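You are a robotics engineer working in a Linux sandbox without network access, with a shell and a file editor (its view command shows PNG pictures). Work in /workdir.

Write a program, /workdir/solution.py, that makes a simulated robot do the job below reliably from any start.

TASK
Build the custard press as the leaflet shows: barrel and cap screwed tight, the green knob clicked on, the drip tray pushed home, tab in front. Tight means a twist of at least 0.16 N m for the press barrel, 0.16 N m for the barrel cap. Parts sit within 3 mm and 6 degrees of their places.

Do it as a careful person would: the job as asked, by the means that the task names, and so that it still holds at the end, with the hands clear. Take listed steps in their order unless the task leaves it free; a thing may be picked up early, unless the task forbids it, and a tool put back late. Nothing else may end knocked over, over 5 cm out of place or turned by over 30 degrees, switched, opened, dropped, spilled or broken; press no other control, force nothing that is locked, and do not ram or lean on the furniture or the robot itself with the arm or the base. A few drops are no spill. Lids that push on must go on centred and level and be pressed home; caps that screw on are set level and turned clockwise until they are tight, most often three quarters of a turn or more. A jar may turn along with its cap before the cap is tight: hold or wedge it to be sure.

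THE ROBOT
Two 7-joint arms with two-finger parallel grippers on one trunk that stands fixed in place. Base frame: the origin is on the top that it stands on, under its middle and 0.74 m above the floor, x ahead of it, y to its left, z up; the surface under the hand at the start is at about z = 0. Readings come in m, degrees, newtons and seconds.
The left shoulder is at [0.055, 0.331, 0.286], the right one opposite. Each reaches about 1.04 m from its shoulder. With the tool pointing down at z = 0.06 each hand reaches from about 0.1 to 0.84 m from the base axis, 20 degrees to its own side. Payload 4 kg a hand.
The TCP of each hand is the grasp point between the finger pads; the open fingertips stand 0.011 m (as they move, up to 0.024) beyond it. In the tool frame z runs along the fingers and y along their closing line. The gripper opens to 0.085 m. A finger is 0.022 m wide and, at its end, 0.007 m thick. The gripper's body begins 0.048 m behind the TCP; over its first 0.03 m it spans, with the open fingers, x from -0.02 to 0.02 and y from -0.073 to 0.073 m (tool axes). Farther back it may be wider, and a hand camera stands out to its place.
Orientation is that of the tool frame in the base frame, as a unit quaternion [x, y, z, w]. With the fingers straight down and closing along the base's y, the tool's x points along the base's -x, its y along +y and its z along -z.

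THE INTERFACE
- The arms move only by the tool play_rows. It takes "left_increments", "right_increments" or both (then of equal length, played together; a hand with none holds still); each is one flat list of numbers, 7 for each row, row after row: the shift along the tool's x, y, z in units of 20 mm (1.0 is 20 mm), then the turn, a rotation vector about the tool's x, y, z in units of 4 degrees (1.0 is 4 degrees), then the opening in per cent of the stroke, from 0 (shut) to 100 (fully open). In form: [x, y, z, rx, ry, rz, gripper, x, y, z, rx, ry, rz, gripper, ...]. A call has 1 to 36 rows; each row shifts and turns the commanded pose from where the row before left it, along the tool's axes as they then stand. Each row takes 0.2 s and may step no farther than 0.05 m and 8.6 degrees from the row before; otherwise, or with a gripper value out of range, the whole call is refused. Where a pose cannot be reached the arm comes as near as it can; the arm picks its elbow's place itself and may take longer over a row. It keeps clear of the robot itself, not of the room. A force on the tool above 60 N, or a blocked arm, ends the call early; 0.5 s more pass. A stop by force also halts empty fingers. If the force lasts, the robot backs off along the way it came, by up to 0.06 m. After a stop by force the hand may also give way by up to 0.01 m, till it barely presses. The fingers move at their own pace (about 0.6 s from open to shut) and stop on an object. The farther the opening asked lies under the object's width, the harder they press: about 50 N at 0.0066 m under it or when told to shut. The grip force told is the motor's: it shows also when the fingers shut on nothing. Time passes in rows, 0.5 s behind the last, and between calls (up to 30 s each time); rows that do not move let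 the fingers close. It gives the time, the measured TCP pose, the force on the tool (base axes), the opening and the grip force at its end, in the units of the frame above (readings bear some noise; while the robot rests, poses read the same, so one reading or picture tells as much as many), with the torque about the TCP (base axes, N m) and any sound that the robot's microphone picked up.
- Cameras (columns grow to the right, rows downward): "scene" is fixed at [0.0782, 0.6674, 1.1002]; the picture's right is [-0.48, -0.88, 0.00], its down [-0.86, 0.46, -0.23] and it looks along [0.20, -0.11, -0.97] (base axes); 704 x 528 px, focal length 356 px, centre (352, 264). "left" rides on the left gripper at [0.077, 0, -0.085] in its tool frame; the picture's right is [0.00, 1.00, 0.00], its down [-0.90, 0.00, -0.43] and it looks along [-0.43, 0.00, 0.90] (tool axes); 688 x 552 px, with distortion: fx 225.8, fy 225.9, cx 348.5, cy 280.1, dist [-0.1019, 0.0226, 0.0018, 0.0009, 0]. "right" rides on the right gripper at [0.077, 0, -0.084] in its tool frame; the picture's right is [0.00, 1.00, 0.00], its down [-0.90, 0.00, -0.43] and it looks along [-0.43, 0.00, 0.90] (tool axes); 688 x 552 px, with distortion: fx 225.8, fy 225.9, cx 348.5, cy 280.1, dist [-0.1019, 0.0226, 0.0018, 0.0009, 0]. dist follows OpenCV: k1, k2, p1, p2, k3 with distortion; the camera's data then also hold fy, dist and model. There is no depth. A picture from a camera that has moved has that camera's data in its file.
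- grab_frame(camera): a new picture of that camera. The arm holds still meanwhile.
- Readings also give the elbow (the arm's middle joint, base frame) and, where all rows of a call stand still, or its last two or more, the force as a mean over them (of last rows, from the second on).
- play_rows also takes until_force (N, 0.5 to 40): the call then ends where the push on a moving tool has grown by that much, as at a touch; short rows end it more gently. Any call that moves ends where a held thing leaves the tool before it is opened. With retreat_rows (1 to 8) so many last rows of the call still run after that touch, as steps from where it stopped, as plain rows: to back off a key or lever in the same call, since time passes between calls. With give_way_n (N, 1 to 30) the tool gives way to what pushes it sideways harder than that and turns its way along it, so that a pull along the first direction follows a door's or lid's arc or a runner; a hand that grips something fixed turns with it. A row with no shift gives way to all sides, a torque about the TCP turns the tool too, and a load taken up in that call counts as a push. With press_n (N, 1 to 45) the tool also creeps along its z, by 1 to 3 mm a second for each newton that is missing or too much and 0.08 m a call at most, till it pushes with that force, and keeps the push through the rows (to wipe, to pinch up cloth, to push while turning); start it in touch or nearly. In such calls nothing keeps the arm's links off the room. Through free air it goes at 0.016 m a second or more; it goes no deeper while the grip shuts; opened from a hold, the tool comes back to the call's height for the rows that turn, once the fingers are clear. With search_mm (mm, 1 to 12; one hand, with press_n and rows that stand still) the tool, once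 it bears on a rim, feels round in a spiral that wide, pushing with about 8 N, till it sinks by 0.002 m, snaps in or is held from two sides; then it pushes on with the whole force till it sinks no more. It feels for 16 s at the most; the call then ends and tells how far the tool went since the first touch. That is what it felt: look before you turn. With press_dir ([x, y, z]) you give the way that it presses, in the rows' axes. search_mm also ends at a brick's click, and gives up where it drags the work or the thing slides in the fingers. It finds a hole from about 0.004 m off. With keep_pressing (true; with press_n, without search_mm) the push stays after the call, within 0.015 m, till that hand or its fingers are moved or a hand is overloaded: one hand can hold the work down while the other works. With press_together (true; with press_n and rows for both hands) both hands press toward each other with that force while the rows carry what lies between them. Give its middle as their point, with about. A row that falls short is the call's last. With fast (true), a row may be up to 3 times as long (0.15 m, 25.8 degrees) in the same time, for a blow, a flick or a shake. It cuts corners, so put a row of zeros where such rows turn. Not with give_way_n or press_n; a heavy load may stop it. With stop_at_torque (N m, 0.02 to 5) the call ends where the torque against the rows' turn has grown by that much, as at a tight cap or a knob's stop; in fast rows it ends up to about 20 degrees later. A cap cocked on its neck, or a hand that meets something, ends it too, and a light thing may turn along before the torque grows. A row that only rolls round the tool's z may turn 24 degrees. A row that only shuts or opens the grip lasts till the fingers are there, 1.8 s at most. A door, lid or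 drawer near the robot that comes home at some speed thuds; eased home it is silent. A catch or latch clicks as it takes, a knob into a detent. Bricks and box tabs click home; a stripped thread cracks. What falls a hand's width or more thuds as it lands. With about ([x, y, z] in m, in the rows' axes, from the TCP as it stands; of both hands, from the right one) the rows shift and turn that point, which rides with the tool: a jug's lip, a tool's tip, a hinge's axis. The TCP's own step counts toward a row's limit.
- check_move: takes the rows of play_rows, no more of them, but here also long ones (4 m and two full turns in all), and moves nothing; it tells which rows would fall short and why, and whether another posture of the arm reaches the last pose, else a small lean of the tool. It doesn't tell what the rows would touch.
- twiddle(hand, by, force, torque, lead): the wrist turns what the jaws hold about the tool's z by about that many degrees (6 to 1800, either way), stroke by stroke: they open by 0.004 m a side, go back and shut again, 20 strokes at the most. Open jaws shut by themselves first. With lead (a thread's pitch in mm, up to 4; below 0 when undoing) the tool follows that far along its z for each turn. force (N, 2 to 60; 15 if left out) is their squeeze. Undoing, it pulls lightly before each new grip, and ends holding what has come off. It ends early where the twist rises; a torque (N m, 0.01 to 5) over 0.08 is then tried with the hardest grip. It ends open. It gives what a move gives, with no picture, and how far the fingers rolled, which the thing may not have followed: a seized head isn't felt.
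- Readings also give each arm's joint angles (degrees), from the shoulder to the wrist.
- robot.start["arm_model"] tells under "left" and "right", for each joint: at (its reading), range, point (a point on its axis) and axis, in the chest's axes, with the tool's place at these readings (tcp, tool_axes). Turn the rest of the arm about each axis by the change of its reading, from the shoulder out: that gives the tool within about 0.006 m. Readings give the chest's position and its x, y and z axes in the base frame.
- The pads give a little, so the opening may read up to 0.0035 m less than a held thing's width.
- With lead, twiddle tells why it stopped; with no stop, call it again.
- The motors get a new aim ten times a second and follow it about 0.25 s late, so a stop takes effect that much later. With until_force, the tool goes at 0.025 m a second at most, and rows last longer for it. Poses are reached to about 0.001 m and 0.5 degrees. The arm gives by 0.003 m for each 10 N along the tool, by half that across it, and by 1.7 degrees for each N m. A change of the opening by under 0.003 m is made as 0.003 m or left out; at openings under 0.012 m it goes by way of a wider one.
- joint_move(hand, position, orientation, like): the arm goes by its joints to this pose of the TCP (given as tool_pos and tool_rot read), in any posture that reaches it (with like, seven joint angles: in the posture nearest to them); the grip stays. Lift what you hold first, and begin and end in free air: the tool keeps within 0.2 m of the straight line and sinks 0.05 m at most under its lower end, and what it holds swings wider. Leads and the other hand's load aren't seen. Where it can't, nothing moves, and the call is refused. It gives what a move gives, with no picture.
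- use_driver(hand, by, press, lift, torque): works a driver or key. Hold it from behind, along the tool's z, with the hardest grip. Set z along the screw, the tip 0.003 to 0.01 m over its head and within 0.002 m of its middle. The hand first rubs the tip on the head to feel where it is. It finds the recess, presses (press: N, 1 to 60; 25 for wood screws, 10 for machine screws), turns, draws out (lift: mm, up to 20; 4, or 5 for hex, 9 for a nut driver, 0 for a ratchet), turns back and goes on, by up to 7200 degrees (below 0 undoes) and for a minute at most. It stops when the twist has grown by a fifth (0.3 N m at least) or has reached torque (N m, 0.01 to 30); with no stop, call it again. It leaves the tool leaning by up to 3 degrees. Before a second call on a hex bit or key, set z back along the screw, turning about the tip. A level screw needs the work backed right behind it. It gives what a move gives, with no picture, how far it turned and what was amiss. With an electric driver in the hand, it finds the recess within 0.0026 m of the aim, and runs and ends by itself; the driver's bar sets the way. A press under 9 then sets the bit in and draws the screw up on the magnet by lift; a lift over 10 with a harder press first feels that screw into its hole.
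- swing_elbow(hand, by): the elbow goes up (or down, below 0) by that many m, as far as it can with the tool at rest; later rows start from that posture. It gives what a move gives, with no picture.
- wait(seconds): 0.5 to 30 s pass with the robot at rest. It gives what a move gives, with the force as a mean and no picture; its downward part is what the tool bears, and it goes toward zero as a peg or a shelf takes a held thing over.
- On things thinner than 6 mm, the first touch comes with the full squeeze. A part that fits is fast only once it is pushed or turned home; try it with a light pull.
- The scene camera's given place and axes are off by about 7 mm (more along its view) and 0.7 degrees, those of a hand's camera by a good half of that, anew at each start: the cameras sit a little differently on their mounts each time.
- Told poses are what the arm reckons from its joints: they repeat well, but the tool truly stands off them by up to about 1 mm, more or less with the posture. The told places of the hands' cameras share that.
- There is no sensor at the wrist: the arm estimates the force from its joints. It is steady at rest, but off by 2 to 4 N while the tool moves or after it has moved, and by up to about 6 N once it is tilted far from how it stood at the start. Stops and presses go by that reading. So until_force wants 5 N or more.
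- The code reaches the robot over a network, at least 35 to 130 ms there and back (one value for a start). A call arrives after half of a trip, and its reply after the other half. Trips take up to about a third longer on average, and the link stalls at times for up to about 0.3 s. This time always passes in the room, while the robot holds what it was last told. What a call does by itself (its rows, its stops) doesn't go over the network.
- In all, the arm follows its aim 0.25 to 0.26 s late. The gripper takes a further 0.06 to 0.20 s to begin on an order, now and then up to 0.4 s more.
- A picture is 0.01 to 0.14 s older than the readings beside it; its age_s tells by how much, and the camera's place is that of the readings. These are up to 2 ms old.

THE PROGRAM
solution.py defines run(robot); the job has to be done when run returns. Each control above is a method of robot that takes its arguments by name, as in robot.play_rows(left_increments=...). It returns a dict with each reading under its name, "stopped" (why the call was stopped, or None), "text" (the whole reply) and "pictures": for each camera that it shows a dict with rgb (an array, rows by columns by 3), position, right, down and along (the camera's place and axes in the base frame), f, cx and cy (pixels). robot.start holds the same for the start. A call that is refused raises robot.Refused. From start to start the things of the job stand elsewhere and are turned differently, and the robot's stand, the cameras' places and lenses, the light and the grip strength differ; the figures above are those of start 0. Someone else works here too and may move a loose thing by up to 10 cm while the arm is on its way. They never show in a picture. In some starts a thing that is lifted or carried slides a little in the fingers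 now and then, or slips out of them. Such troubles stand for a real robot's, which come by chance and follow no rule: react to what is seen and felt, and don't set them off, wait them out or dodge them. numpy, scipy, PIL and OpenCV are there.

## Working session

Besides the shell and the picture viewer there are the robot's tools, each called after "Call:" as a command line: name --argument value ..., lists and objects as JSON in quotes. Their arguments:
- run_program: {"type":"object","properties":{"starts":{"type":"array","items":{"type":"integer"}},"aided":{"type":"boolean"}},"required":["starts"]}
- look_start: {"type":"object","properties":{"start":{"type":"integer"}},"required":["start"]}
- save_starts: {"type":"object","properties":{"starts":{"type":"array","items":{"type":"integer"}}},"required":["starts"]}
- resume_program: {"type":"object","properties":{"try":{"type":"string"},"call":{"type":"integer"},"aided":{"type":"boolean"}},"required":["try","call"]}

Start 0 reads:
time: 0.0
left_tool_pos: [0.0626, 0.6771, 0.333]
left_tool_rot: [0.0, 1.0, 0.0, 0.001]
left_ft_force: [0.0, 0.0, 0.0]
left_moment: [0.0, 0.0, 0.0]
left_gripper_width: 0.0851
left_grasp_force: 0.1
left_joint angles: [-82.1, 5.1, 8.6, 96.4, -0.8, 78.6, -89.2]
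left_elbow: [0.06, 0.3691, 0.7051]
right_tool_pos: [0.3695, 0.0723, 0.3409]
right_tool_rot: [0.0, 1.0, 0.0, 0.0]
right_ft_force: [0.0, 0.0, 0.0]
right_moment: [0.0, 0.0, 0.0]
right_gripper_width: 0.0851
right_grasp_force: 0.2
right_joint angles: [56.4, 27.2, 7.4, 64.6, -3.4, 88.4, 130.3]
right_elbow: [0.1711, -0.172, 0.6598]
chest position: [-0.0001, -0.0001, 0.2858]
chest axes: [[1.0, 0.0, 0.0], [0.0, 1.0, 0.0], [0.0, 0.0, 1.0]]
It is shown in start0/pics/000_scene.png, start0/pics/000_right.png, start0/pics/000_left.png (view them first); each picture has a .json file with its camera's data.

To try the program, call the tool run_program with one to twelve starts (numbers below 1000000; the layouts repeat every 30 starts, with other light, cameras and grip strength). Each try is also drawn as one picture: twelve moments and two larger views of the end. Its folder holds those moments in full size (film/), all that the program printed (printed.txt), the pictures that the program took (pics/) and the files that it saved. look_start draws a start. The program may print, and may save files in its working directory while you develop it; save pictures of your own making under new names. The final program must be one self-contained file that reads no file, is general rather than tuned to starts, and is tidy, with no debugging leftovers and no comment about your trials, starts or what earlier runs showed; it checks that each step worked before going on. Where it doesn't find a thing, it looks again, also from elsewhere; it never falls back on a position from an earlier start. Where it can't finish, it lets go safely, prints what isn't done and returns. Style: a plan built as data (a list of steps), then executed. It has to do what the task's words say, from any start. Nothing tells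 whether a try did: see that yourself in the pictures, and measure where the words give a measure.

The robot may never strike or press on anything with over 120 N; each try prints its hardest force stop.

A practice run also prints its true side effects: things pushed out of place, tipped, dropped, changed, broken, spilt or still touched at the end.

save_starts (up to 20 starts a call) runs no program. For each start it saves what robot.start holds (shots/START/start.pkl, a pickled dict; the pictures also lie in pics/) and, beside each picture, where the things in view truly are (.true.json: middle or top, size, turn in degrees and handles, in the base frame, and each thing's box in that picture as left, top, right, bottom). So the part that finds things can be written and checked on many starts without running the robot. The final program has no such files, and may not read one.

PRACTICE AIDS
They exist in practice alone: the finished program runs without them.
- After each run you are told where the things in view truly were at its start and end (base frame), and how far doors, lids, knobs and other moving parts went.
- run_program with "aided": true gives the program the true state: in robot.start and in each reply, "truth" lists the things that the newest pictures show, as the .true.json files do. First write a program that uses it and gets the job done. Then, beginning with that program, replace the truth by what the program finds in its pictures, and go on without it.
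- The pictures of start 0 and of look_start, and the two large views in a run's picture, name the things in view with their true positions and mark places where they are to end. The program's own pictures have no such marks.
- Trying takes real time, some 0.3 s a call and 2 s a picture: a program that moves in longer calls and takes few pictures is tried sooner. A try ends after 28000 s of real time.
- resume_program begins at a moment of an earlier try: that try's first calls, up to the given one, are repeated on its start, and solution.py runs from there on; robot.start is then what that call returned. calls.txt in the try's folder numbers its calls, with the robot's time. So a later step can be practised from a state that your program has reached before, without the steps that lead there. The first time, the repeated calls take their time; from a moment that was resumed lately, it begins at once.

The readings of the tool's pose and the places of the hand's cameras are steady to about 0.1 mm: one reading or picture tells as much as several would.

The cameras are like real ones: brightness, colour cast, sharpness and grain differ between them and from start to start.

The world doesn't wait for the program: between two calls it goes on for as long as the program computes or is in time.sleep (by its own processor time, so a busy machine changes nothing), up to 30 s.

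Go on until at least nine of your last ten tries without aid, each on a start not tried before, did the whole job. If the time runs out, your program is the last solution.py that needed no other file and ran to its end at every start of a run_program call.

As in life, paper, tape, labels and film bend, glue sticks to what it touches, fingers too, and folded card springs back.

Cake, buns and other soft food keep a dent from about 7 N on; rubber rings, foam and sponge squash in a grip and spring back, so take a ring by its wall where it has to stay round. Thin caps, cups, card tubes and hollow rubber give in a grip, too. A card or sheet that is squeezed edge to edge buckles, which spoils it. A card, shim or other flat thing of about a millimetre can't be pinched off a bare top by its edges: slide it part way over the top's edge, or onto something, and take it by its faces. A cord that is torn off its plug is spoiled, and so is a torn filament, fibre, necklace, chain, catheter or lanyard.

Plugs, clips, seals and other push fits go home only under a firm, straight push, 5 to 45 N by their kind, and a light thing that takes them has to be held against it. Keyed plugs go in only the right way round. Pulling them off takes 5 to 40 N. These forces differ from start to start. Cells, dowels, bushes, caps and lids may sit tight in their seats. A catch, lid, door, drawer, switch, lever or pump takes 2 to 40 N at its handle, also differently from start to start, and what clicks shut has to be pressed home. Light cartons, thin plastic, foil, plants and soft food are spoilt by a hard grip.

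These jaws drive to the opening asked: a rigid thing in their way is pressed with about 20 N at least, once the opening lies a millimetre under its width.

```bash
cd /workdir; ls -laR . | head -50; cat start0/pics/*.json
```

```text
.:
total 16
drwxr-xr-x  4 agent agent 4096 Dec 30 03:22 .
drwxr-xr-x 22 root  root  4096 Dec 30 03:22 ..
drwxr-xr-x  2 agent agent 4096 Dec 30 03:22 pics
drwxr-xr-x  3 agent agent 4096 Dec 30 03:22 start0

./pics:
total 8
drwxr-xr-x 2 agent agent 4096 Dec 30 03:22 .
drwxr-xr-x 4 agent agent 4096 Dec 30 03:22 ..

./start0:
total 12
drwxr-xr-x 3 agent agent 4096 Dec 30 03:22 .
drwxr-xr-x 4 agent agent 4096 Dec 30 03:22 ..
drwxr-xr-x 2 agent agent 4096 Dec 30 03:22 pics

./start0/pics:
total 1488
drwxr-xr-x 2 agent agent   4096 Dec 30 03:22 .
drwxr-xr-x 3 agent agent   4096 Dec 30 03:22 ..
-rw-r--r-- 1 agent agent    273 Jan  1  1970 000_left.json
-rw-r--r-- 1 agent agent 480605 Jan  1  1970 000_left.png
-rw-r--r-- 1 agent agent    271 Jan  1  1970 000_right.json
-rw-r--r-- 1 agent agent 460327 Jan  1  1970 000_right.png
-rw-r--r-- 1 agent agent    199 Jan  1  1970 000_scene.json
-rw-r--r-- 1 agent agent 553441 Jan  1  1970 000_scene.png
{"position": [-0.0153, 0.6767, 0.4188], "right": [0.0004, 1.0, -0.0], "down": [0.9022, -0.0003, 0.4313], "along": [0.4313, -0.0002, -0.9022], "f": 225.8, "cx": 348.5, "cy": 280.1, "fy": 225.9, "dist": [-0.1019, 0.0226, 0.0018, 0.0009, 0], "model": "radial", "age_s": 0.124}{"position": [0.293, 0.072, 0.4255], "right": [-0.0007, 1.0, -0.0001], "down": [0.9023, 0.0005, 0.4309], "along": [0.4309, 0.0002, -0.9023], "f": 225.8, "cx": 348.5, "cy": 280.1, "fy": 225.9, "dist": [-0.1019, 0.0226, 0.0018, 0.0009, 0], "model": "radial", "age_s": 0.13}{"position": [0.0782, 0.6674, 1.1002], "right": [-0.4757, -0.8796, 0.0],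 "down": [-0.8564, 0.4632, -0.2281], "along": [0.2007, -0.1085, -0.9736], "f": 355.5, "cx": 352.0, "cy": 264.0, "age_s": 0.127}
```

View /workdir/start0/pics/000_scene.png

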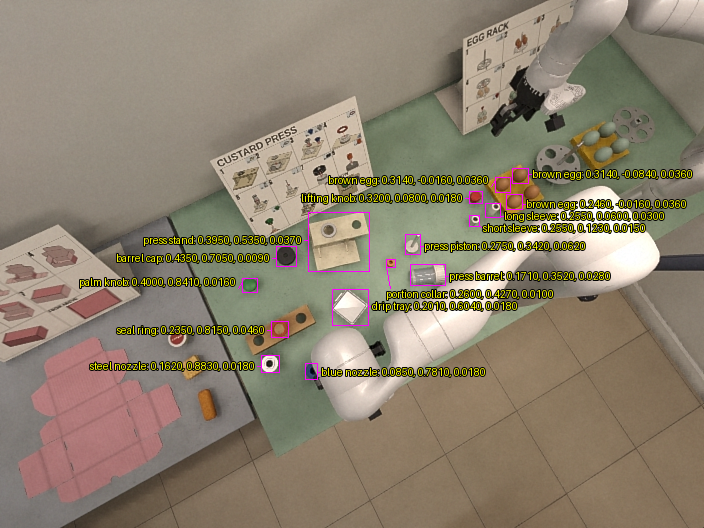

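View /workdir/start0/pics/000_right.png

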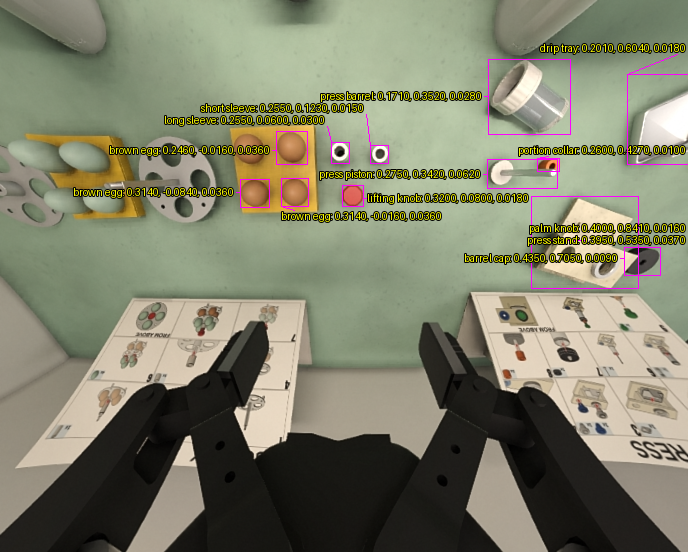

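View /workdir/start0/pics/000_left.png

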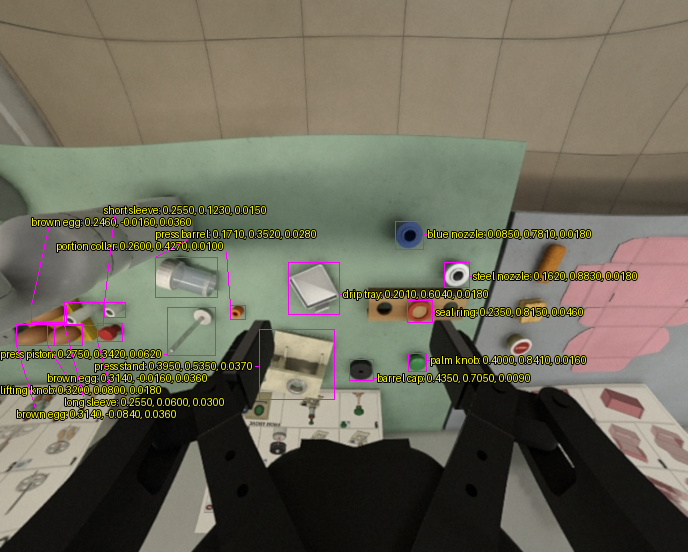

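Call:
save_starts --starts '[0,1,2,3,4,5,6,7,8,9,10,11,12,13,14,15,16,17,18,19]'

```text
shots/0: start.pkl, pics/000_scene.true.json, pics/000_right.true.json, pics/000_left.true.json
shots/1: start.pkl, pics/000_scene.true.json, pics/000_right.true.json, pics/000_left.true.json
shots/2: start.pkl, pics/000_scene.true.json, pics/000_right.true.json, pics/000_left.true.json
shots/3: start.pkl, pics/000_scene.true.json, pics/000_right.true.json, pics/000_left.true.json
shots/4: start.pkl, pics/000_scene.true.json, pics/000_right.true.json, pics/000_left.true.json
shots/5: start.pkl, pics/000_scene.true.json, pics/000_right.true.json, pics/000_left.true.json
shots/6: start.pkl, pics/000_scene.true.json, pics/000_right.true.json, pics/000_left.true.json
shots/7: start.pkl, pics/000_scene.true.json, pics/000_right.true.json, pics/000_left.true.json
shots/8: start.pkl, pics/000_scene.true.json, pics/000_right.true.json, pics/000_left.true.json
shots/9: start.pkl, pics/000_scene.true.json, pics/000_right.true.json, pics/000_left.true.json
shots/10: start.pkl, pics/000_scene.true.json, pics/000_right.true.json, pics/000_left.true.json
shots/11: start.pkl, pics/000_scene.true.json, pics/000_right.true.json, pics/000_left.true.json
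shots/12: start.pkl, pics/000_scene.true.json, pics/000_right.true.json, pics/000_left.true.json
shots/13: start.pkl, pics/000_scene.true.json, pics/000_right.true.json, pics/000_left.true.json
shots/14: start.pkl, pics/000_scene.true.json, pics/000_right.true.json, pics/000_left.true.json
shots/15: start.pkl, pics/000_scene.true.json, pics/000_right.true.json, pics/000_left.true.json
shots/16: start.pkl, pics/000_scene.true.json, pics/000_right.true.json, pics/000_left.true.json
shots/17: start.pkl, pics/000_scene.true.json, pics/000_right.true.json, pics/000_left.true.json
shots/18: start.pkl, pics/000_scene.true.json, pics/000_right.true.json, pics/000_left.true.json
shots/19: start.pkl, pics/000_scene.true.json, pics/000_right.true.json, pics/000_left.true.json
```

```bash
cd /workdir; ls -R shots | head -40; nproc; free -g; python3 -V; pip list 2>/dev/null
```

```text
shots:
0
1
10
11
12
13
14
15
16
17
18
19
2
3
4
5
6
7
8
9

shots/0:
pics
start.pkl

shots/0/pics:
000_left.json
000_left.png
000_left.true.json
000_right.json
000_right.png
000_right.true.json
000_scene.json
000_scene.png
000_scene.true.json

shots/1:
pics
start.pkl
2
               total        used        free      shared  buff/cache   available
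Mem:               3           0           3           0           0           3
Swap:              0           0           0
Python 3.13.15
```

Call:
save_starts --starts '[20,21,22,23,24,25,26,27,28,29]'

```text
shots/20: start.pkl, pics/000_scene.true.json, pics/000_right.true.json, pics/000_left.true.json
shots/21: start.pkl, pics/000_scene.true.json, pics/000_right.true.json, pics/000_left.true.json
shots/22: start.pkl, pics/000_scene.true.json, pics/000_right.true.json, pics/000_left.true.json
shots/23: start.pkl, pics/000_scene.true.json, pics/000_right.true.json, pics/000_left.true.json
shots/24: start.pkl, pics/000_scene.true.json, pics/000_right.true.json, pics/000_left.true.json
shots/25: start.pkl, pics/000_scene.true.json, pics/000_right.true.json, pics/000_left.true.json
shots/26: start.pkl, pics/000_scene.true.json, pics/000_right.true.json, pics/000_left.true.json
shots/27: start.pkl, pics/000_scene.true.json, pics/000_right.true.json, pics/000_left.true.json
shots/28: start.pkl, pics/000_scene.true.json, pics/000_right.true.json, pics/000_left.true.json
shots/29: start.pkl, pics/000_scene.true.json, pics/000_right.true.json, pics/000_left.true.json
```

```bash
cd /workdir; cat shots/0/pics/000_scene.true.json; echo; python3 -c "
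import pickle,numpy,scipy,cv2,PIL
print(numpy.__version__,scipy.__version__,cv2.__version__,PIL.__version__)
d=pickle.load(open('shots/0/start.pkl','rb'))
for k,v in d.items():
    if k=='pictures':
        for c,p in v.items(): print(c,{a:(b if a!='rgb' else b.shape) for a,b in p.items()})
    else: print(k,v)
"; python3 -c "import matplotlib" ; python3 -c "import torch"; python3 -c "import numba"; which gcc g++ cc
```

```text
{"time_s": 0.0, "things": [{"name": "press stand", "centre": [0.395, 0.535, 0.037], "size": [0.178, 0.15, 0.074], "yaw": -104.0, "tilt": 0, "foot_top_z": [0.0, 0.074], "box": [308, 212, 369, 271]}, {"name": "steel nozzle", "centre": [0.162, 0.883, 0.018], "size": [0.047, 0.047, 0.036], "yaw": 28.0, "tilt": 0, "foot_top_z": [0.0, 0.036], "box": [261, 355, 279, 372]}, {"name": "blue nozzle", "centre": [0.085, 0.781, 0.018], "size": [0.047, 0.047, 0.036], "yaw": 164.0, "tilt": 0, "foot_top_z": [0.0, 0.036], "box": [305, 363, 317, 379]}, {"name": "seal ring", "centre": [0.235, 0.815, 0.046], "size": [0.047, 0.047, 0.006], "yaw": 90.0, "tilt": 0, "foot_top_z": [0.043, 0.049], "box": [271, 321, 288, 337]}, {"name": "press piston", "centre": [0.275, 0.342, 0.062], "size": [0.041, 0.041, 0.124], "yaw": 84.0, "tilt": 0, "foot_top_z": [0.0, 0.124], "box": [405, 234, 420, 254]}, {"name": "portion collar", "centre": [0.26, 0.427, 0.01], "size": [0.024, 0.024, 0.02], "yaw": -109.0, "tilt": 0, "foot_top_z": [0.0, 0.02], "box": [386, 259, 395, 267]}, {"name": "drip tray", "centre": [0.201, 0.604, 0.018], "size": [0.078, 0.085, 0.036], "yaw": 114.0, "tilt": 0, "foot_top_z": [0.0, 0.036], "box": [332, 289, 368, 325]}, {"name": "press barrel", "centre": [0.171, 0.352, 0.028], "size": [0.06, 0.06, 0.095], "yaw": 68.0, "tilt": 95, "foot_top_z": [-0.006, 0.062], "box":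 [410, 264, 445, 285]}, {"name": "barrel cap", "centre": [0.435, 0.705, 0.009], "size": [0.059, 0.059, 0.018], "yaw": 97.0, "tilt": 0, "foot_top_z": [0.0, 0.018], "box": [276, 246, 296, 266]}, {"name": "palm knob", "centre": [0.4, 0.841, 0.016], "size": [0.042, 0.042, 0.032], "yaw": 64.0, "tilt": 0, "foot_top_z": [0.0, 0.032], "box": [242, 278, 257, 292]}, {"name": "brown egg", "centre": [0.314, -0.016, 0.036], "size": [0.044, 0.044, 0.057], "yaw": 90.0, "tilt": 0, "foot_top_z": [0.008, 0.065], "box": [495, 177, 510, 192]}, {"name": "lifting knob", "centre": [0.32, 0.08, 0.018], "size": [0.036, 0.036, 0.035], "yaw": 90.0, "tilt": 0, "foot_top_z": [0.0, 0.035], "box": [469, 191, 482, 203]}, {"name": "long sleeve", "centre": [0.255, 0.06, 0.03], "size": [0.025, 0.025, 0.061], "yaw": 90.0, "tilt": 0, "foot_top_z": [0.0, 0.061], "box": [485, 203, 500, 217]}, {"name": "brown egg", "centre": [0.246, -0.016, 0.036], "size": [0.044, 0.044, 0.057], "yaw": 90.0, "tilt": 0, "foot_top_z": [0.008, 0.065], "box": [506, 194, 522, 209]}, {"name": "brown egg", "centre": [0.314, -0.084, 0.036], "size": [0.044, 0.044, 0.057], "yaw": 90.0, "tilt": 0, "foot_top_z": [0.008, 0.065], "box": [512, 168, 528, 183]}, {"name": "short sleeve", "centre": [0.255, 0.123, 0.015], "size": [0.025, 0.025, 0.03], "yaw": 90.0, "tilt": 0, "foot_top_z": [0.0, 0.03], "box": [469, 215, 479, 226]}]}
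2.3.5 1.16.1 4.12.0 12.3.0
stopped None
text time: 0.0
left_tool_pos: [0.0626, 0.6771, 0.333]
left_tool_rot: [0.0, 1.0, 0.0, 0.001]
left_ft_force: [0.0, 0.0, 0.0]
left_moment: [0.0, 0.0, 0.0]
left_gripper_width: 0.0851
left_grasp_force: 0.1
left_joint angles: [-82.1, 5.1, 8.6, 96.4, -0.8, 78.6, -89.2]
left_elbow: [0.06, 0.3691, 0.7051]
right_tool_pos: [0.3695, 0.0723, 0.3409]
right_tool_rot: [0.0, 1.0, 0.0, 0.0]
right_ft_force: [0.0, 0.0, 0.0]
right_moment: [0.0, 0.0, 0.0]
right_gripper_width: 0.0851
right_grasp_force: 0.2
right_joint angles: [56.4, 27.2, 7.4, 64.6, -3.4, 88.4, 130.3]
right_elbow: [0.1711, -0.172, 0.6598]
chest position: [-0.0001, -0.0001, 0.2858]
chest axes: [[1.0, 0.0, 0.0], [0.0, 1.0, 0.0], [0.0, 0.0, 1.0]]
time 0.0
left_tool_pos [0.0626, 0.6771, 0.333]
left_tool_rot [0.0, 1.0, 0.0, 0.001]
left_ft_force [0.0, 0.0, 0.0]
left_moment [0.0, 0.0, 0.0]
left_gripper_width 0.0851
left_grasp_force 0.1
left_joint angles [-82.1, 5.1, 8.6, 96.4, -0.8, 78.6, -89.2]
left_elbow [0.06, 0.3691, 0.7051]
right_tool_pos [0.3695, 0.0723, 0.3409]
right_tool_rot [0.0, 1.0, 0.0, 0.0]
right_ft_force [0.0, 0.0, 0.0]
right_moment [0.0, 0.0, 0.0]
right_gripper_width 0.0851
right_grasp_force 0.2
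right_joint angles [56.4, 27.2, 7.4, 64.6, -3.4, 88.4, 130.3]
right_elbow [0.1711, -0.172, 0.6598]
chest position [-0.0001, -0.0001, 0.2858]
chest axes [[1.0, 0.0, 0.0], [0.0, 1.0, 0.0], [0.0, 0.0, 1.0]]
scene {'position': array([0.0782, 0.6674, 1.1002]), 'right': array([-0.4757, -0.8796,  0.    ]), 'down': array([-0.8564,  0.4632, -0.2281]), 'along': array([ 0.2007, -0.1085, -0.9736]), 'f': 355.5, 'cx': 352.0, 'cy': 264.0, 'age_s': 0.127, 'rgb': (528, 704, 3)}
right {'position': array([0.293 , 0.072 , 0.4255]), 'right': array([-7.e-04,  1.e+00, -1.e-04]), 'down': array([9.023e-01, 5.000e-04, 4.309e-01]), 'along': array([ 4.309e-01,  2.000e-04, -9.023e-01]), 'f': 225.8, 'cx': 348.5, 'cy': 280.1, 'fy': 225.9, 'dist': array([-0.1019,  0.0226,  0.0018,  0.0009,  0.    ]), 'model': 'radial', 'age_s': 0.13, 'rgb': (552, 688, 3)}
left {'position': array([-0.0153,  0.6767,  0.4188]), 'right': array([ 4.e-04,  1.e+00, -0.e+00]), 'down': array([ 9.022e-01, -3.000e-04,  4.313e-01]), 'along': array([ 4.313e-01, -2.000e-04, -9.022e-01]), 'f': 225.8, 'cx': 348.5, 'cy': 280.1, 'fy': 225.9, 'dist': array([-0.1019,  0.0226,  0.0018,  0.0009,  0.    ]), 'model': 'radial', 'age_s': 0.124, 'rgb': (552, 688, 3)}
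arm_model {'left': {'at': [-82.14, 5.1, 8.55, 96.36, -0.83, 78.56, -89.16], 'range': [[-175.0, 175.0], [-126.0, 126.0], [-175.0, 175.0], [2.0, 145.0], [-175.0, 175.0], [-117.0, 117.0], [-175.0, 175.0]], 'point': [[0.06, 0.33, -0.1283], [0.0547, 0.3307, 0.0], [0.0509, 0.3501, 0.2096], [0.0598, 0.3688, 0.419], [0.0633, 0.5731, 0.3777], [0.062, 0.6769, 0.3568], [0.0623, 0.677, 0.1893]], 'axis': [[0.0, 0.0, -1.0], [-0.9906, 0.1367, 0.0], [0.0122, 0.0881, 0.996], [-0.9998, -0.0116, 0.0132], [-0.014, 0.9801, -0.1978], [-0.9999, -0.0145, -0.0009], [0.0009, 0.0005, -1.0]], 'slides': [False, False, False, False, False, False, False], 'tcp': [0.0625, 0.6771, 0.0473], 'tool_axes': [[-1.0, 0.0001, -0.0009], [0.0001, 1.0, 0.0005], [0.0009, 0.0005, -1.0]]}, 'right': {'at': [56.44, 27.23, 7.42, 64.59, -3.4, 88.35, 130.29], 'range': [[-175.0, 175.0], [-126.0, 126.0], [-175.0, 175.0], [2.0, 145.0], [-175.0, 175.0], [-117.0, 117.0], [-175.0, 175.0]], 'point': [[0.06, -0.33, -0.1283], [0.0645, -0.333, 0.0], [0.123, -0.2563, 0.1871], [0.1714, -0.172, 0.3738], [0.3012, -0.0089, 0.3675], [0.3695, 0.072, 0.3645], [0.3694, 0.0722, 0.197]], 'axis': [[0.0, 0.0, 1.0], [-0.8333, 0.5529, 0.0], [-0.253, -0.3813, -0.8892], [-0.7628, 0.6439, -0.0591], [-0.646, -0.7628, 0.0283], [-0.7631, 0.6463, 0.0001], [-0.0002, -0.0004, 1.0]], 'slides': [False, False, False, False, False, False, False], 'tcp': [0.3694, 0.0723, 0.055], 'tool_axes': [[-1.0, -0.0005, -0.0002], [-0.0005, 1.0, 0.0004], [0.0002, 0.0004, -1.0]]}}Traceback (most recent call last):
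  File "<string>", line 1, in <module>
    import matplotlib
ModuleNotFoundError: No module named 'matplotlib'
Traceback (most recent call last):
  File "<string>", line 1, in <module>
    import torch
ModuleNotFoundError: No module named 'torch'
Traceback (most recent call last):
  File "<string>", line 1, in <module>
    import numba
ModuleNotFoundError: No module named 'numba'
which: no gcc in (/usr/local/sbin:/usr/local/bin:/usr/sbin:/usr/bin:/sbin:/bin)
which: no g++ in (/usr/local/sbin:/usr/local/bin:/usr/sbin:/usr/bin:/sbin:/bin)
which: no cc in (/usr/local/sbin:/usr/local/bin:/usr/sbin:/usr/bin:/sbin:/bin)
```

```bash
cd /workdir; ls; python3 -c "
import json,glob
names=['press stand','steel nozzle','blue nozzle','seal ring','press piston','portion collar','drip tray','press barrel','barrel cap','palm knob']
for s in range(30):
    T={}
    for c in ['scene','left','right']:
        for t in json.load(open(f'shots/{s}/pics/000_{c}.true.json'))['things']:
            T[t['name']]=t
    print('---',s, sorted(set(T)-set(names)))
    for n in names:
        if n in T: t=T[n]; print('  ',n,t['centre'],t['size'],t['yaw'],t['tilt'],t['foot_top_z'])
        else: print('  ',n,'MISSING')
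" | head -150
```

```text
pics
shots
start0
--- 0 ['brown egg', 'lifting knob', 'long sleeve', 'short sleeve']
   press stand [0.395, 0.535, 0.037] [0.178, 0.15, 0.074] -104.0 0 [0.0, 0.074]
   steel nozzle [0.162, 0.883, 0.018] [0.047, 0.047, 0.036] 28.0 0 [0.0, 0.036]
   blue nozzle [0.085, 0.781, 0.018] [0.047, 0.047, 0.036] 164.0 0 [0.0, 0.036]
   seal ring [0.235, 0.815, 0.046] [0.047, 0.047, 0.006] 90.0 0 [0.043, 0.049]
   press piston [0.275, 0.342, 0.062] [0.041, 0.041, 0.124] 84.0 0 [0.0, 0.124]
   portion collar [0.26, 0.427, 0.01] [0.024, 0.024, 0.02] -109.0 0 [0.0, 0.02]
   drip tray [0.201, 0.604, 0.018] [0.078, 0.085, 0.036] 114.0 0 [0.0, 0.036]
   press barrel [0.171, 0.352, 0.028] [0.06, 0.06, 0.095] 68.0 95 [-0.006, 0.062]
   barrel cap [0.435, 0.705, 0.009] [0.059, 0.059, 0.018] 97.0 0 [0.0, 0.018]
   palm knob [0.4, 0.841, 0.016] [0.042, 0.042, 0.032] 64.0 0 [0.0, 0.032]
--- 1 ['brown egg', 'lifting knob', 'long sleeve', 'nozzle holder', 'short sleeve']
   press stand [0.245, 0.473, 0.037] [0.178, 0.15, 0.074] 0.0 0 [0.0, 0.074]
   steel nozzle [0.152, 0.702, 0.018] [0.047, 0.047, 0.036] -46.0 0 [0.0, 0.036]
   blue nozzle [0.085, 0.565, 0.018] [0.047, 0.047, 0.036] -93.0 0 [0.0, 0.036]
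   seal ring [0.235, 0.715, 0.046] [0.047, 0.047, 0.006] 90.0 0 [0.043, 0.049]
   press piston [0.337, 0.208, 0.062] [0.041, 0.041, 0.124] 59.0 0 [0.0, 0.124]
   portion collar [0.378, 0.453, 0.01] [0.024, 0.024, 0.02] -115.0 0 [0.0, 0.02]
   drip tray [0.244, 0.325, 0.018] [0.078, 0.085, 0.036] -94.0 0 [0.0, 0.036]
   press barrel [0.141, 0.214, 0.048] [0.06, 0.06, 0.095] 88.0 0 [0.0, 0.095]
   barrel cap [0.373, 0.629, 0.009] [0.059, 0.059, 0.018] -161.0 0 [0.0, 0.018]
   palm knob [0.338, 0.746, 0.016] [0.042, 0.042, 0.032] 88.0 0 [0.0, 0.032]
--- 2 ['custard pot', 'custard press leaflet', 'fried spring roll', 'nozzle holder', 'pink snack box right inner wall', 'small cracker sandwich']
   press stand [0.329, 0.243, 0.037] [0.178, 0.15, 0.074] 141.0 0 [0.0, 0.074]
   steel nozzle [0.572, 0.225, 0.018] [0.047, 0.047, 0.036] -56.0 0 [0.0, 0.036]
   blue nozzle [0.376, 0.584, 0.018] [0.047, 0.047, 0.036] -59.0 0 [0.0, 0.036]
   seal ring [0.469, 0.413, 0.046] [0.047, 0.047, 0.006] 45.0 0 [0.043, 0.049]
   press piston [0.103, 0.029, 0.062] [0.041, 0.041, 0.124] -112.0 0 [0.0, 0.124]
   portion collar [0.385, 0.098, 0.01] [0.024, 0.024, 0.02] -135.0 0 [0.0, 0.02]
   drip tray [0.179, 0.148, 0.018] [0.078, 0.085, 0.036] -31.0 0 [0.0, 0.036]
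   press barrel [0.27, 0.078, 0.048] [0.06, 0.06, 0.095] 46.0 0 [0.0, 0.095]
   barrel cap [0.49, 0.287, 0.009] [0.059, 0.059, 0.018] 31.0 0 [0.0, 0.018]
   palm knob [0.608, 0.365, 0.016] [0.042, 0.042, 0.032] 72.0 0 [0.0, 0.032]
--- 3 ['brown egg', 'lifting knob', 'long sleeve', 'nozzle holder']
   press stand [0.277, 0.597, 0.037] [0.178, 0.15, 0.074] -90.0 0 [0.0, 0.074]
   steel nozzle [0.419, 0.866, 0.018] [0.047, 0.047, 0.036] -2.0 0 [0.0, 0.036]
   blue nozzle [0.126, 0.56, 0.018] [0.047, 0.047, 0.036] 11.0 0 [0.0, 0.036]
   seal ring [0.127, 0.776, 0.046] [0.047, 0.047, 0.006] 97.0 0 [0.043, 0.049]
   press piston [0.451, 0.439, 0.062] [0.041, 0.041, 0.124] 0.0 0 [0.0, 0.124]
   portion collar [0.394, 0.551, 0.01] [0.024, 0.024, 0.02] -138.0 0 [0.0, 0.02]
   drip tray [0.241, 0.435, 0.018] [0.078, 0.085, 0.036] -56.0 0 [0.0, 0.036]
   press barrel [0.308, 0.32, 0.048] [0.06, 0.06, 0.095] 103.0 0 [0.0, 0.095]
   barrel cap [0.419, 0.691, 0.009] [0.059, 0.059, 0.018] 74.0 0 [0.0, 0.018]
   palm knob [0.41, 0.797, 0.016] [0.042, 0.042, 0.032] 99.0 0 [0.0, 0.032]
--- 4 ['brown egg', 'custard press leaflet', 'lifting knob', 'long sleeve', 'short sleeve']
   press stand [0.4, 0.493, 0.037] [0.178, 0.15, 0.074] 88.0 0 [0.0, 0.074]
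   steel nozzle [0.19, 0.511, 0.018] [0.047, 0.047, 0.036] 72.0 0 [0.0, 0.036]
   blue nozzle [0.109, 0.667, 0.018] [0.047, 0.047, 0.036] 178.0 0 [0.0, 0.036]
   seal ring [0.238, 0.705, 0.046] [0.047, 0.047, 0.006] 91.0 0 [0.043, 0.049]
   press piston [0.409, 0.361, 0.062] [0.041, 0.041, 0.124] 175.0 0 [0.0, 0.124]
   portion collar [0.473, 0.357, 0.01] [0.024, 0.024, 0.02] 23.0 0 [0.0, 0.02]
   drip tray [0.189, 0.382, 0.018] [0.078, 0.085, 0.036] 124.0 0 [0.0, 0.036]
   press barrel [0.318, 0.302, 0.048] [0.06, 0.06, 0.095] 124.0 0 [0.0, 0.095]
   barrel cap [0.351, 0.643, 0.009] [0.059, 0.059, 0.018] 128.0 0 [0.0, 0.018]
   palm knob [0.443, 0.693, 0.016] [0.042, 0.042, 0.032] -29.0 0 [0.0, 0.032]
--- 5 ['custard press leaflet', 'fried spring roll', 'nozzle holder', 'pink snack box right inner wall', 'pink snack box right wall top', 'small cracker sandwich']
   press stand [0.406, 0.182, 0.037] [0.178, 0.15, 0.074] -40.0 0 [0.0, 0.074]
   steel nozzle [0.281, 0.38, 0.018] [0.047, 0.047, 0.036] 15.0 0 [0.0, 0.036]
   blue nozzle [0.213, 0.288, 0.018] [0.047, 0.047, 0.036] -16.0 0 [0.0, 0.036]
   seal ring [0.4, 0.482, 0.046] [0.047, 0.047, 0.006] 73.0 0 [0.043, 0.049]
   press piston [0.064, 0.21, 0.062] [0.041, 0.041, 0.124] -44.0 0 [0.0, 0.124]
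   portion collar [0.276, 0.111, 0.01] [0.024, 0.024, 0.02] -143.0 0 [0.0, 0.02]
   drip tray [0.194, 0.141, 0.018] [0.078, 0.085, 0.036] -139.0 0 [0.0, 0.036]
   press barrel [0.241, 0.059, 0.048] [0.06, 0.06, 0.095] 43.0 0 [0.0, 0.095]
   barrel cap [0.568, 0.248, 0.009] [0.059, 0.059, 0.018] 18.0 0 [0.0, 0.018]
   palm knob [0.512, 0.394, 0.016] [0.042, 0.042, 0.032] 165.0 0 [0.0, 0.032]
--- 6 ['custard pot', 'custard press leaflet', 'fried spring roll', 'nozzle holder', 'pink snack box right inner wall', 'small cracker sandwich']
   press stand [0.279, 0.306, 0.037] [0.178, 0.15, 0.074] 140.0 0 [0.0, 0.074]
   steel nozzle [0.623, 0.34, 0.018] [0.047, 0.047, 0.036] -38.0 0 [0.0, 0.036]
   blue nozzle [0.365, 0.452, 0.018] [0.047, 0.047, 0.036] -135.0 0 [0.0, 0.036]
   seal ring [0.46, 0.41, 0.046] [0.047, 0.047, 0.006] 45.0 0 [0.043, 0.049]
   press piston [0.475, 0.124, 0.062] [0.041, 0.041, 0.124] 175.0 0 [0.0, 0.124]
   portion collar [0.414, 0.196, 0.01] [0.024, 0.024, 0.02] -167.0 0 [0.0, 0.02]
   drip tray [0.171, 0.151, 0.018] [0.078, 0.085, 0.036] -116.0 0 [0.0, 0.036]
   press barrel [0.202, 0.034, 0.048] [0.06, 0.06, 0.095] 36.0 0 [0.0, 0.095]
   barrel cap [0.487, 0.302, 0.009] [0.059, 0.059, 0.018] -139.0 0 [0.0, 0.018]
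   palm knob [0.551, 0.214, 0.016] [0.042, 0.042, 0.032] -151.0 0 [0.0, 0.032]
--- 7 ['custard pot', 'custard press leaflet', 'lifting knob', 'nozzle holder', 'short sleeve', 'small cracker sandwich']
   press stand [0.343, 0.32, 0.037] [0.178, 0.15, 0.074] -90.0 0 [0.0, 0.074]
   steel nozzle [0.027, 0.437, 0.018] [0.047, 0.047, 0.036] 131.0 0 [0.0, 0.036]
   blue nozzle [0.342, 0.551, 0.018] [0.047, 0.047, 0.036] -103.0 0 [0.0, 0.036]
   seal ring [0.169, 0.495, 0.046] [0.047, 0.047, 0.006] 89.0 0 [0.043, 0.049]
   press piston [0.242, 0.043, 0.062] [0.041, 0.041, 0.124] -93.0 0 [0.0, 0.124]
   portion collar [0.159, 0.334, 0.01] [0.024, 0.024, 0.02] -126.0 0 [0.0, 0.02]
   drip tray [0.185, 0.24, 0.018] [0.078, 0.085, 0.036] -91.0 0 [0.0, 0.036]
   press barrel [0.297, 0.17, 0.048] [0.06, 0.06, 0.095] 122.0 0 [0.0, 0.095]
   barrel cap [0.259, 0.483, 0.009] [0.059, 0.059, 0.018] 103.0 0 [0.0, 0.018]
   palm knob [0.258, 0.642, 0.016] [0.042, 0.042, 0.032] -26.0 0 [0.0, 0.032]
--- 8 ['brown egg', 'lifting knob', 'long sleeve', 'nozzle holder', 'short sleeve']
   press stand [0.286, 0.505, 0.037] [0.178, 0.15, 0.074] -94.0 0 [0.0, 0.074]
   steel nozzle [0.421, 0.708, 0.018] [0.047, 0.047, 0.036] 23.0 0 [0.0, 0.036]
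   blue nozzle [0.423, 0.495, 0.018] [0.047, 0.047, 0.036] 23.0 0 [0.0, 0.036]
   seal ring [0.11, 0.687, 0.046] [0.047, 0.047, 0.006] 65.0 0 [0.043, 0.049]
   press piston [0.328, 0.349, 0.062] [0.041, 0.041, 0.124] 156.0 0 [0.0, 0.124]
   portion collar [0.208, 0.173, 0.01] [0.024, 0.024, 0.02] -123.0 0 [0.0, 0.02]
   drip tray [0.234, 0.338, 0.018] [0.078, 0.085, 0.036] -87.0 0 [0.0, 0.036]
   press barrel [0.323, 0.205, 0.048] [0.06, 0.06, 0.095] 90.0 0 [0.0, 0.095]
   barrel cap [0.267, 0.652, 0.009] [0.059, 0.059, 0.018] 74.0 0 [0.0, 0.018]
   palm knob [0.348, 0.703, 0.016] [0.042, 0.042, 0.032] 71.0 0 [0.0, 0.032]
--- 9 ['custard press leaflet', 'fried spring roll', 'nozzle holder']
   press stand [0.448, 0.136, 0.037] [0.178, 0.15, 0.074] 29.0 0 [0.0, 0.074]
   steel nozzle [0.297, 0.505, 0.018] [0.047, 0.047, 0.036] 12.0 0 [0.0, 0.036]
   blue nozzle [0.211, 0.34, 0.018] [0.047, 0.047, 0.036] 158.0 0 [0.0, 0.036]
   seal ring [0.39, 0.439, 0.046] [0.047, 0.047, 0.006] 23.0 0 [0.043, 0.049]
   press piston [0.332, 0.259, 0.062] [0.041, 0.041, 0.124] -4.0 0 [0.0, 0.124]
   portion collar [0.249, 0.065, 0.01] [0.024, 0.024, 0.02] 35.0 0 [0.0, 0.02]
   drip tray [0.164, 0.178, 0.018] [0.078, 0.085, 0.036] -139.0 0 [0.0, 0.036]
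   press barrel [0.172, -0.039, 0.048] [0.06, 0.06, 0.095] 51.0 0 [0.0, 0.095]
   barrel cap [0.539, 0.274, 0.009] [0.059, 0.059, 0.018] 27.0 0 [0.0, 0.018]
   palm knob [0.477, 0.365, 0.016] [0.042, 0.042, 0.032] 74.0 0 [0.0, 0.032]
--- 10 ['custard pot', 'custard press leaflet', 'fried spring roll', 'nozzle holder', 'pink snack box right inner wall', 'small cracker sandwich']
   press stand [0.365, 0.186, 0.037] [0.178, 0.15, 0.074] 144.0 0 [0.0, 0.074]
   steel nozzle [0.316, 0.517, 0.018] [0.047, 0.047, 0.036] -58.0 0 [0.0, 0.036]
   blue nozzle [0.661, 0.374, 0.018] [0.047, 0.047, 0.036] -109.0 0 [0.0, 0.036]
   seal ring [0.436, 0.448, 0.046] [0.047, 0.047, 0.006] 67.0 0 [0.043, 0.049]
   press piston [0.286, 0.329, 0.062] [0.041, 0.041, 0.124] -53.0 0 [0.0, 0.124]
   portion collar [0.223, -0.056, 0.01] [0.024, 0.024, 0.02] -70.0 0 [0.0, 0.02]
   drip tray [0.133, 0.226, 0.018] [0.078, 0.085, 0.036] -113.0 0 [0.0, 0.036]
   press barrel [0.192, 0.07, 0.048] [0.06, 0.06, 0.095] 59.0 0 [0.0, 0.095]
   barrel cap [0.564, 0.216, 0.009] [0.059, 0.059, 0.018] 45.0 0 [0.0, 0.018]
   palm knob [0.509, 0.324, 0.016] [0.042, 0.042, 0.032] 39.0 0 [0.0, 0.032]
--- 11 ['brown egg', 'custard press leaflet', 'lifting knob', 'long sleeve', 'nozzle holder', 'short sleeve']
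   press stand [0.405, 0.14, 0.037] [0.178, 0.15, 0.074] 8.0 0 [0.0, 0.074]
   steel nozzle [0.461, 0.561, 0.018] [0.047, 0.047, 0.036] 98.0 0 [0.0, 0.036]
   blue nozzle [0.361, 0.596, 0.018] [0.047, 0.047, 0.036] 57.0 0 [0.0, 0.036]
   seal ring [0.199, 0.405, 0.046] [0.047, 0.047, 0.006] 102.0 0 [0.043, 0.049]
   press piston [0.321, -0.047, 0.062] [0.041, 0.041, 0.124] 56.0 0 [0.0, 0.124]
   portion collar [0.332, 0.288, 0.01] [0.024, 0.024, 0.02] 33.0 0 [0.0, 0.02]
   drip tray [0.134, 0.152, 0.018] [0.078, 0.085, 0.036] -122.0 0 [0.0, 0.036]
   press barrel [0.193, 0.03, 0.048] [0.06, 0.06, 0.095] 82.0 0 [0.0, 0.095]
   barrel cap [0.442, 0.401, 0.009] [0.059, 0.059, 0.018] 121.0 0 [0.0, 0.018]
   palm knob [0.364, 0.503, 0.016] [0.042, 0.042, 0.032] -90.0 0 [0.0, 0.032]
--- 12 ['brown egg', 'lifting knob', 'long sleeve', 'short sleeve']
   press stand [0.231, 0.592, 0.037] [0.178, 0.15, 0.074] -180.0 0 [0.0, 0.074]
   steel nozzle [0.114, 0.798, 0.018] [0.047, 0.047, 0.036] -127.0 0 [0.0, 0.036]
   blue nozzle [0.423, 0.784, 0.018] [0.047, 0.047, 0.036] -44.0 0 [0.0, 0.036]
   seal ring [0.213, 0.855, 0.046] [0.047, 0.047, 0.006] 90.0 0 [0.043, 0.049]
   press piston [0.457, 0.285, 0.062] [0.041, 0.041, 0.124] 89.0 0 [0.0, 0.124]
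   portion collar [0.144, 0.453, 0.01] [0.024, 0.024, 0.02] 119.0 0 [0.0, 0.02]
   drip tray [0.326, 0.444, 0.018] [0.078, 0.085, 0.036] -95.0 0 [0.0, 0.036]
   press barrel [0.325, 0.32, 0.048] [0.06, 0.06, 0.095] 85.0 0 [0.0, 0.095]
   barrel cap [0.336, 0.735, 0.009] [0.059, 0.059, 0.018] 82.0 0 [0.0, 0.018]
   palm knob [0.428, 0.862, 0.016] [0.042, 0.042, 0.032] 89.0 0 [0.0, 0.032]
--- 13 ['custard pot', 'custard press leaflet', 'fried spring roll', 'nozzle holder', 'pink snack box right inner wall', 'small cracker sandwich']
   press stand [0.368, 0.185, 0.037] [0.178, 0.15, 0.074] -129.0 0 [0.0, 0.074]
   steel nozzle [0.365, 0.491, 0.018] [0.047, 0.047, 0.036] 32.0 0 [0.0, 0.036]
   blue nozzle [0.249, 0.332, 0.018] [0.047, 0.047, 0.036] -56.0 0 [0.0, 0.036]
   seal ring [0.472, 0.433, 0.046] [0.047, 0.047, 0.006] 48.0 0 [0.043, 0.049]
   press piston [0.196, 0.242, 0.062] [0.041, 0.041, 0.124] 156.0 0 [0.0, 0.124]
   portion collar [0.145, -0.058, 0.01] [0.024, 0.024, 0.02] 76.0 0 [0.0, 0.02]Traceback (most recent call last):
  File "<string>", line 11, in <module>
    if n in T: t=T[n]; print('  ',n,t['centre'],t['size'],t['yaw'],t['tilt'],t['foot_top_z'])
                       ~~~~~^^^^^^^^^^^^^^^^^^^^^^^^^^^^^^^^^^^^^^^^^^^^^^^^^^^^^^^^^^^^^^^^^
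BrokenPipeError: [Errno 32] Broken pipe
```

```bash
cd /workdir; mkdir -p v; python3 -c "
import cv2,numpy as np
for k in range(5):
    ims=[cv2.imread(f'shots/{s}/pics/000_scene.png') for s in range(k*6,k*6+6)]
    for i,im in enumerate(ims): cv2.putText(im,str(k*6+i),(10,30),0,1,(0,0,255),2)
    cv2.imwrite(f'v/m{k}.png',np.vstack([np.hstack(ims[:3]),np.hstack(ims[3:])]))
"
```

```text
(no output)
```

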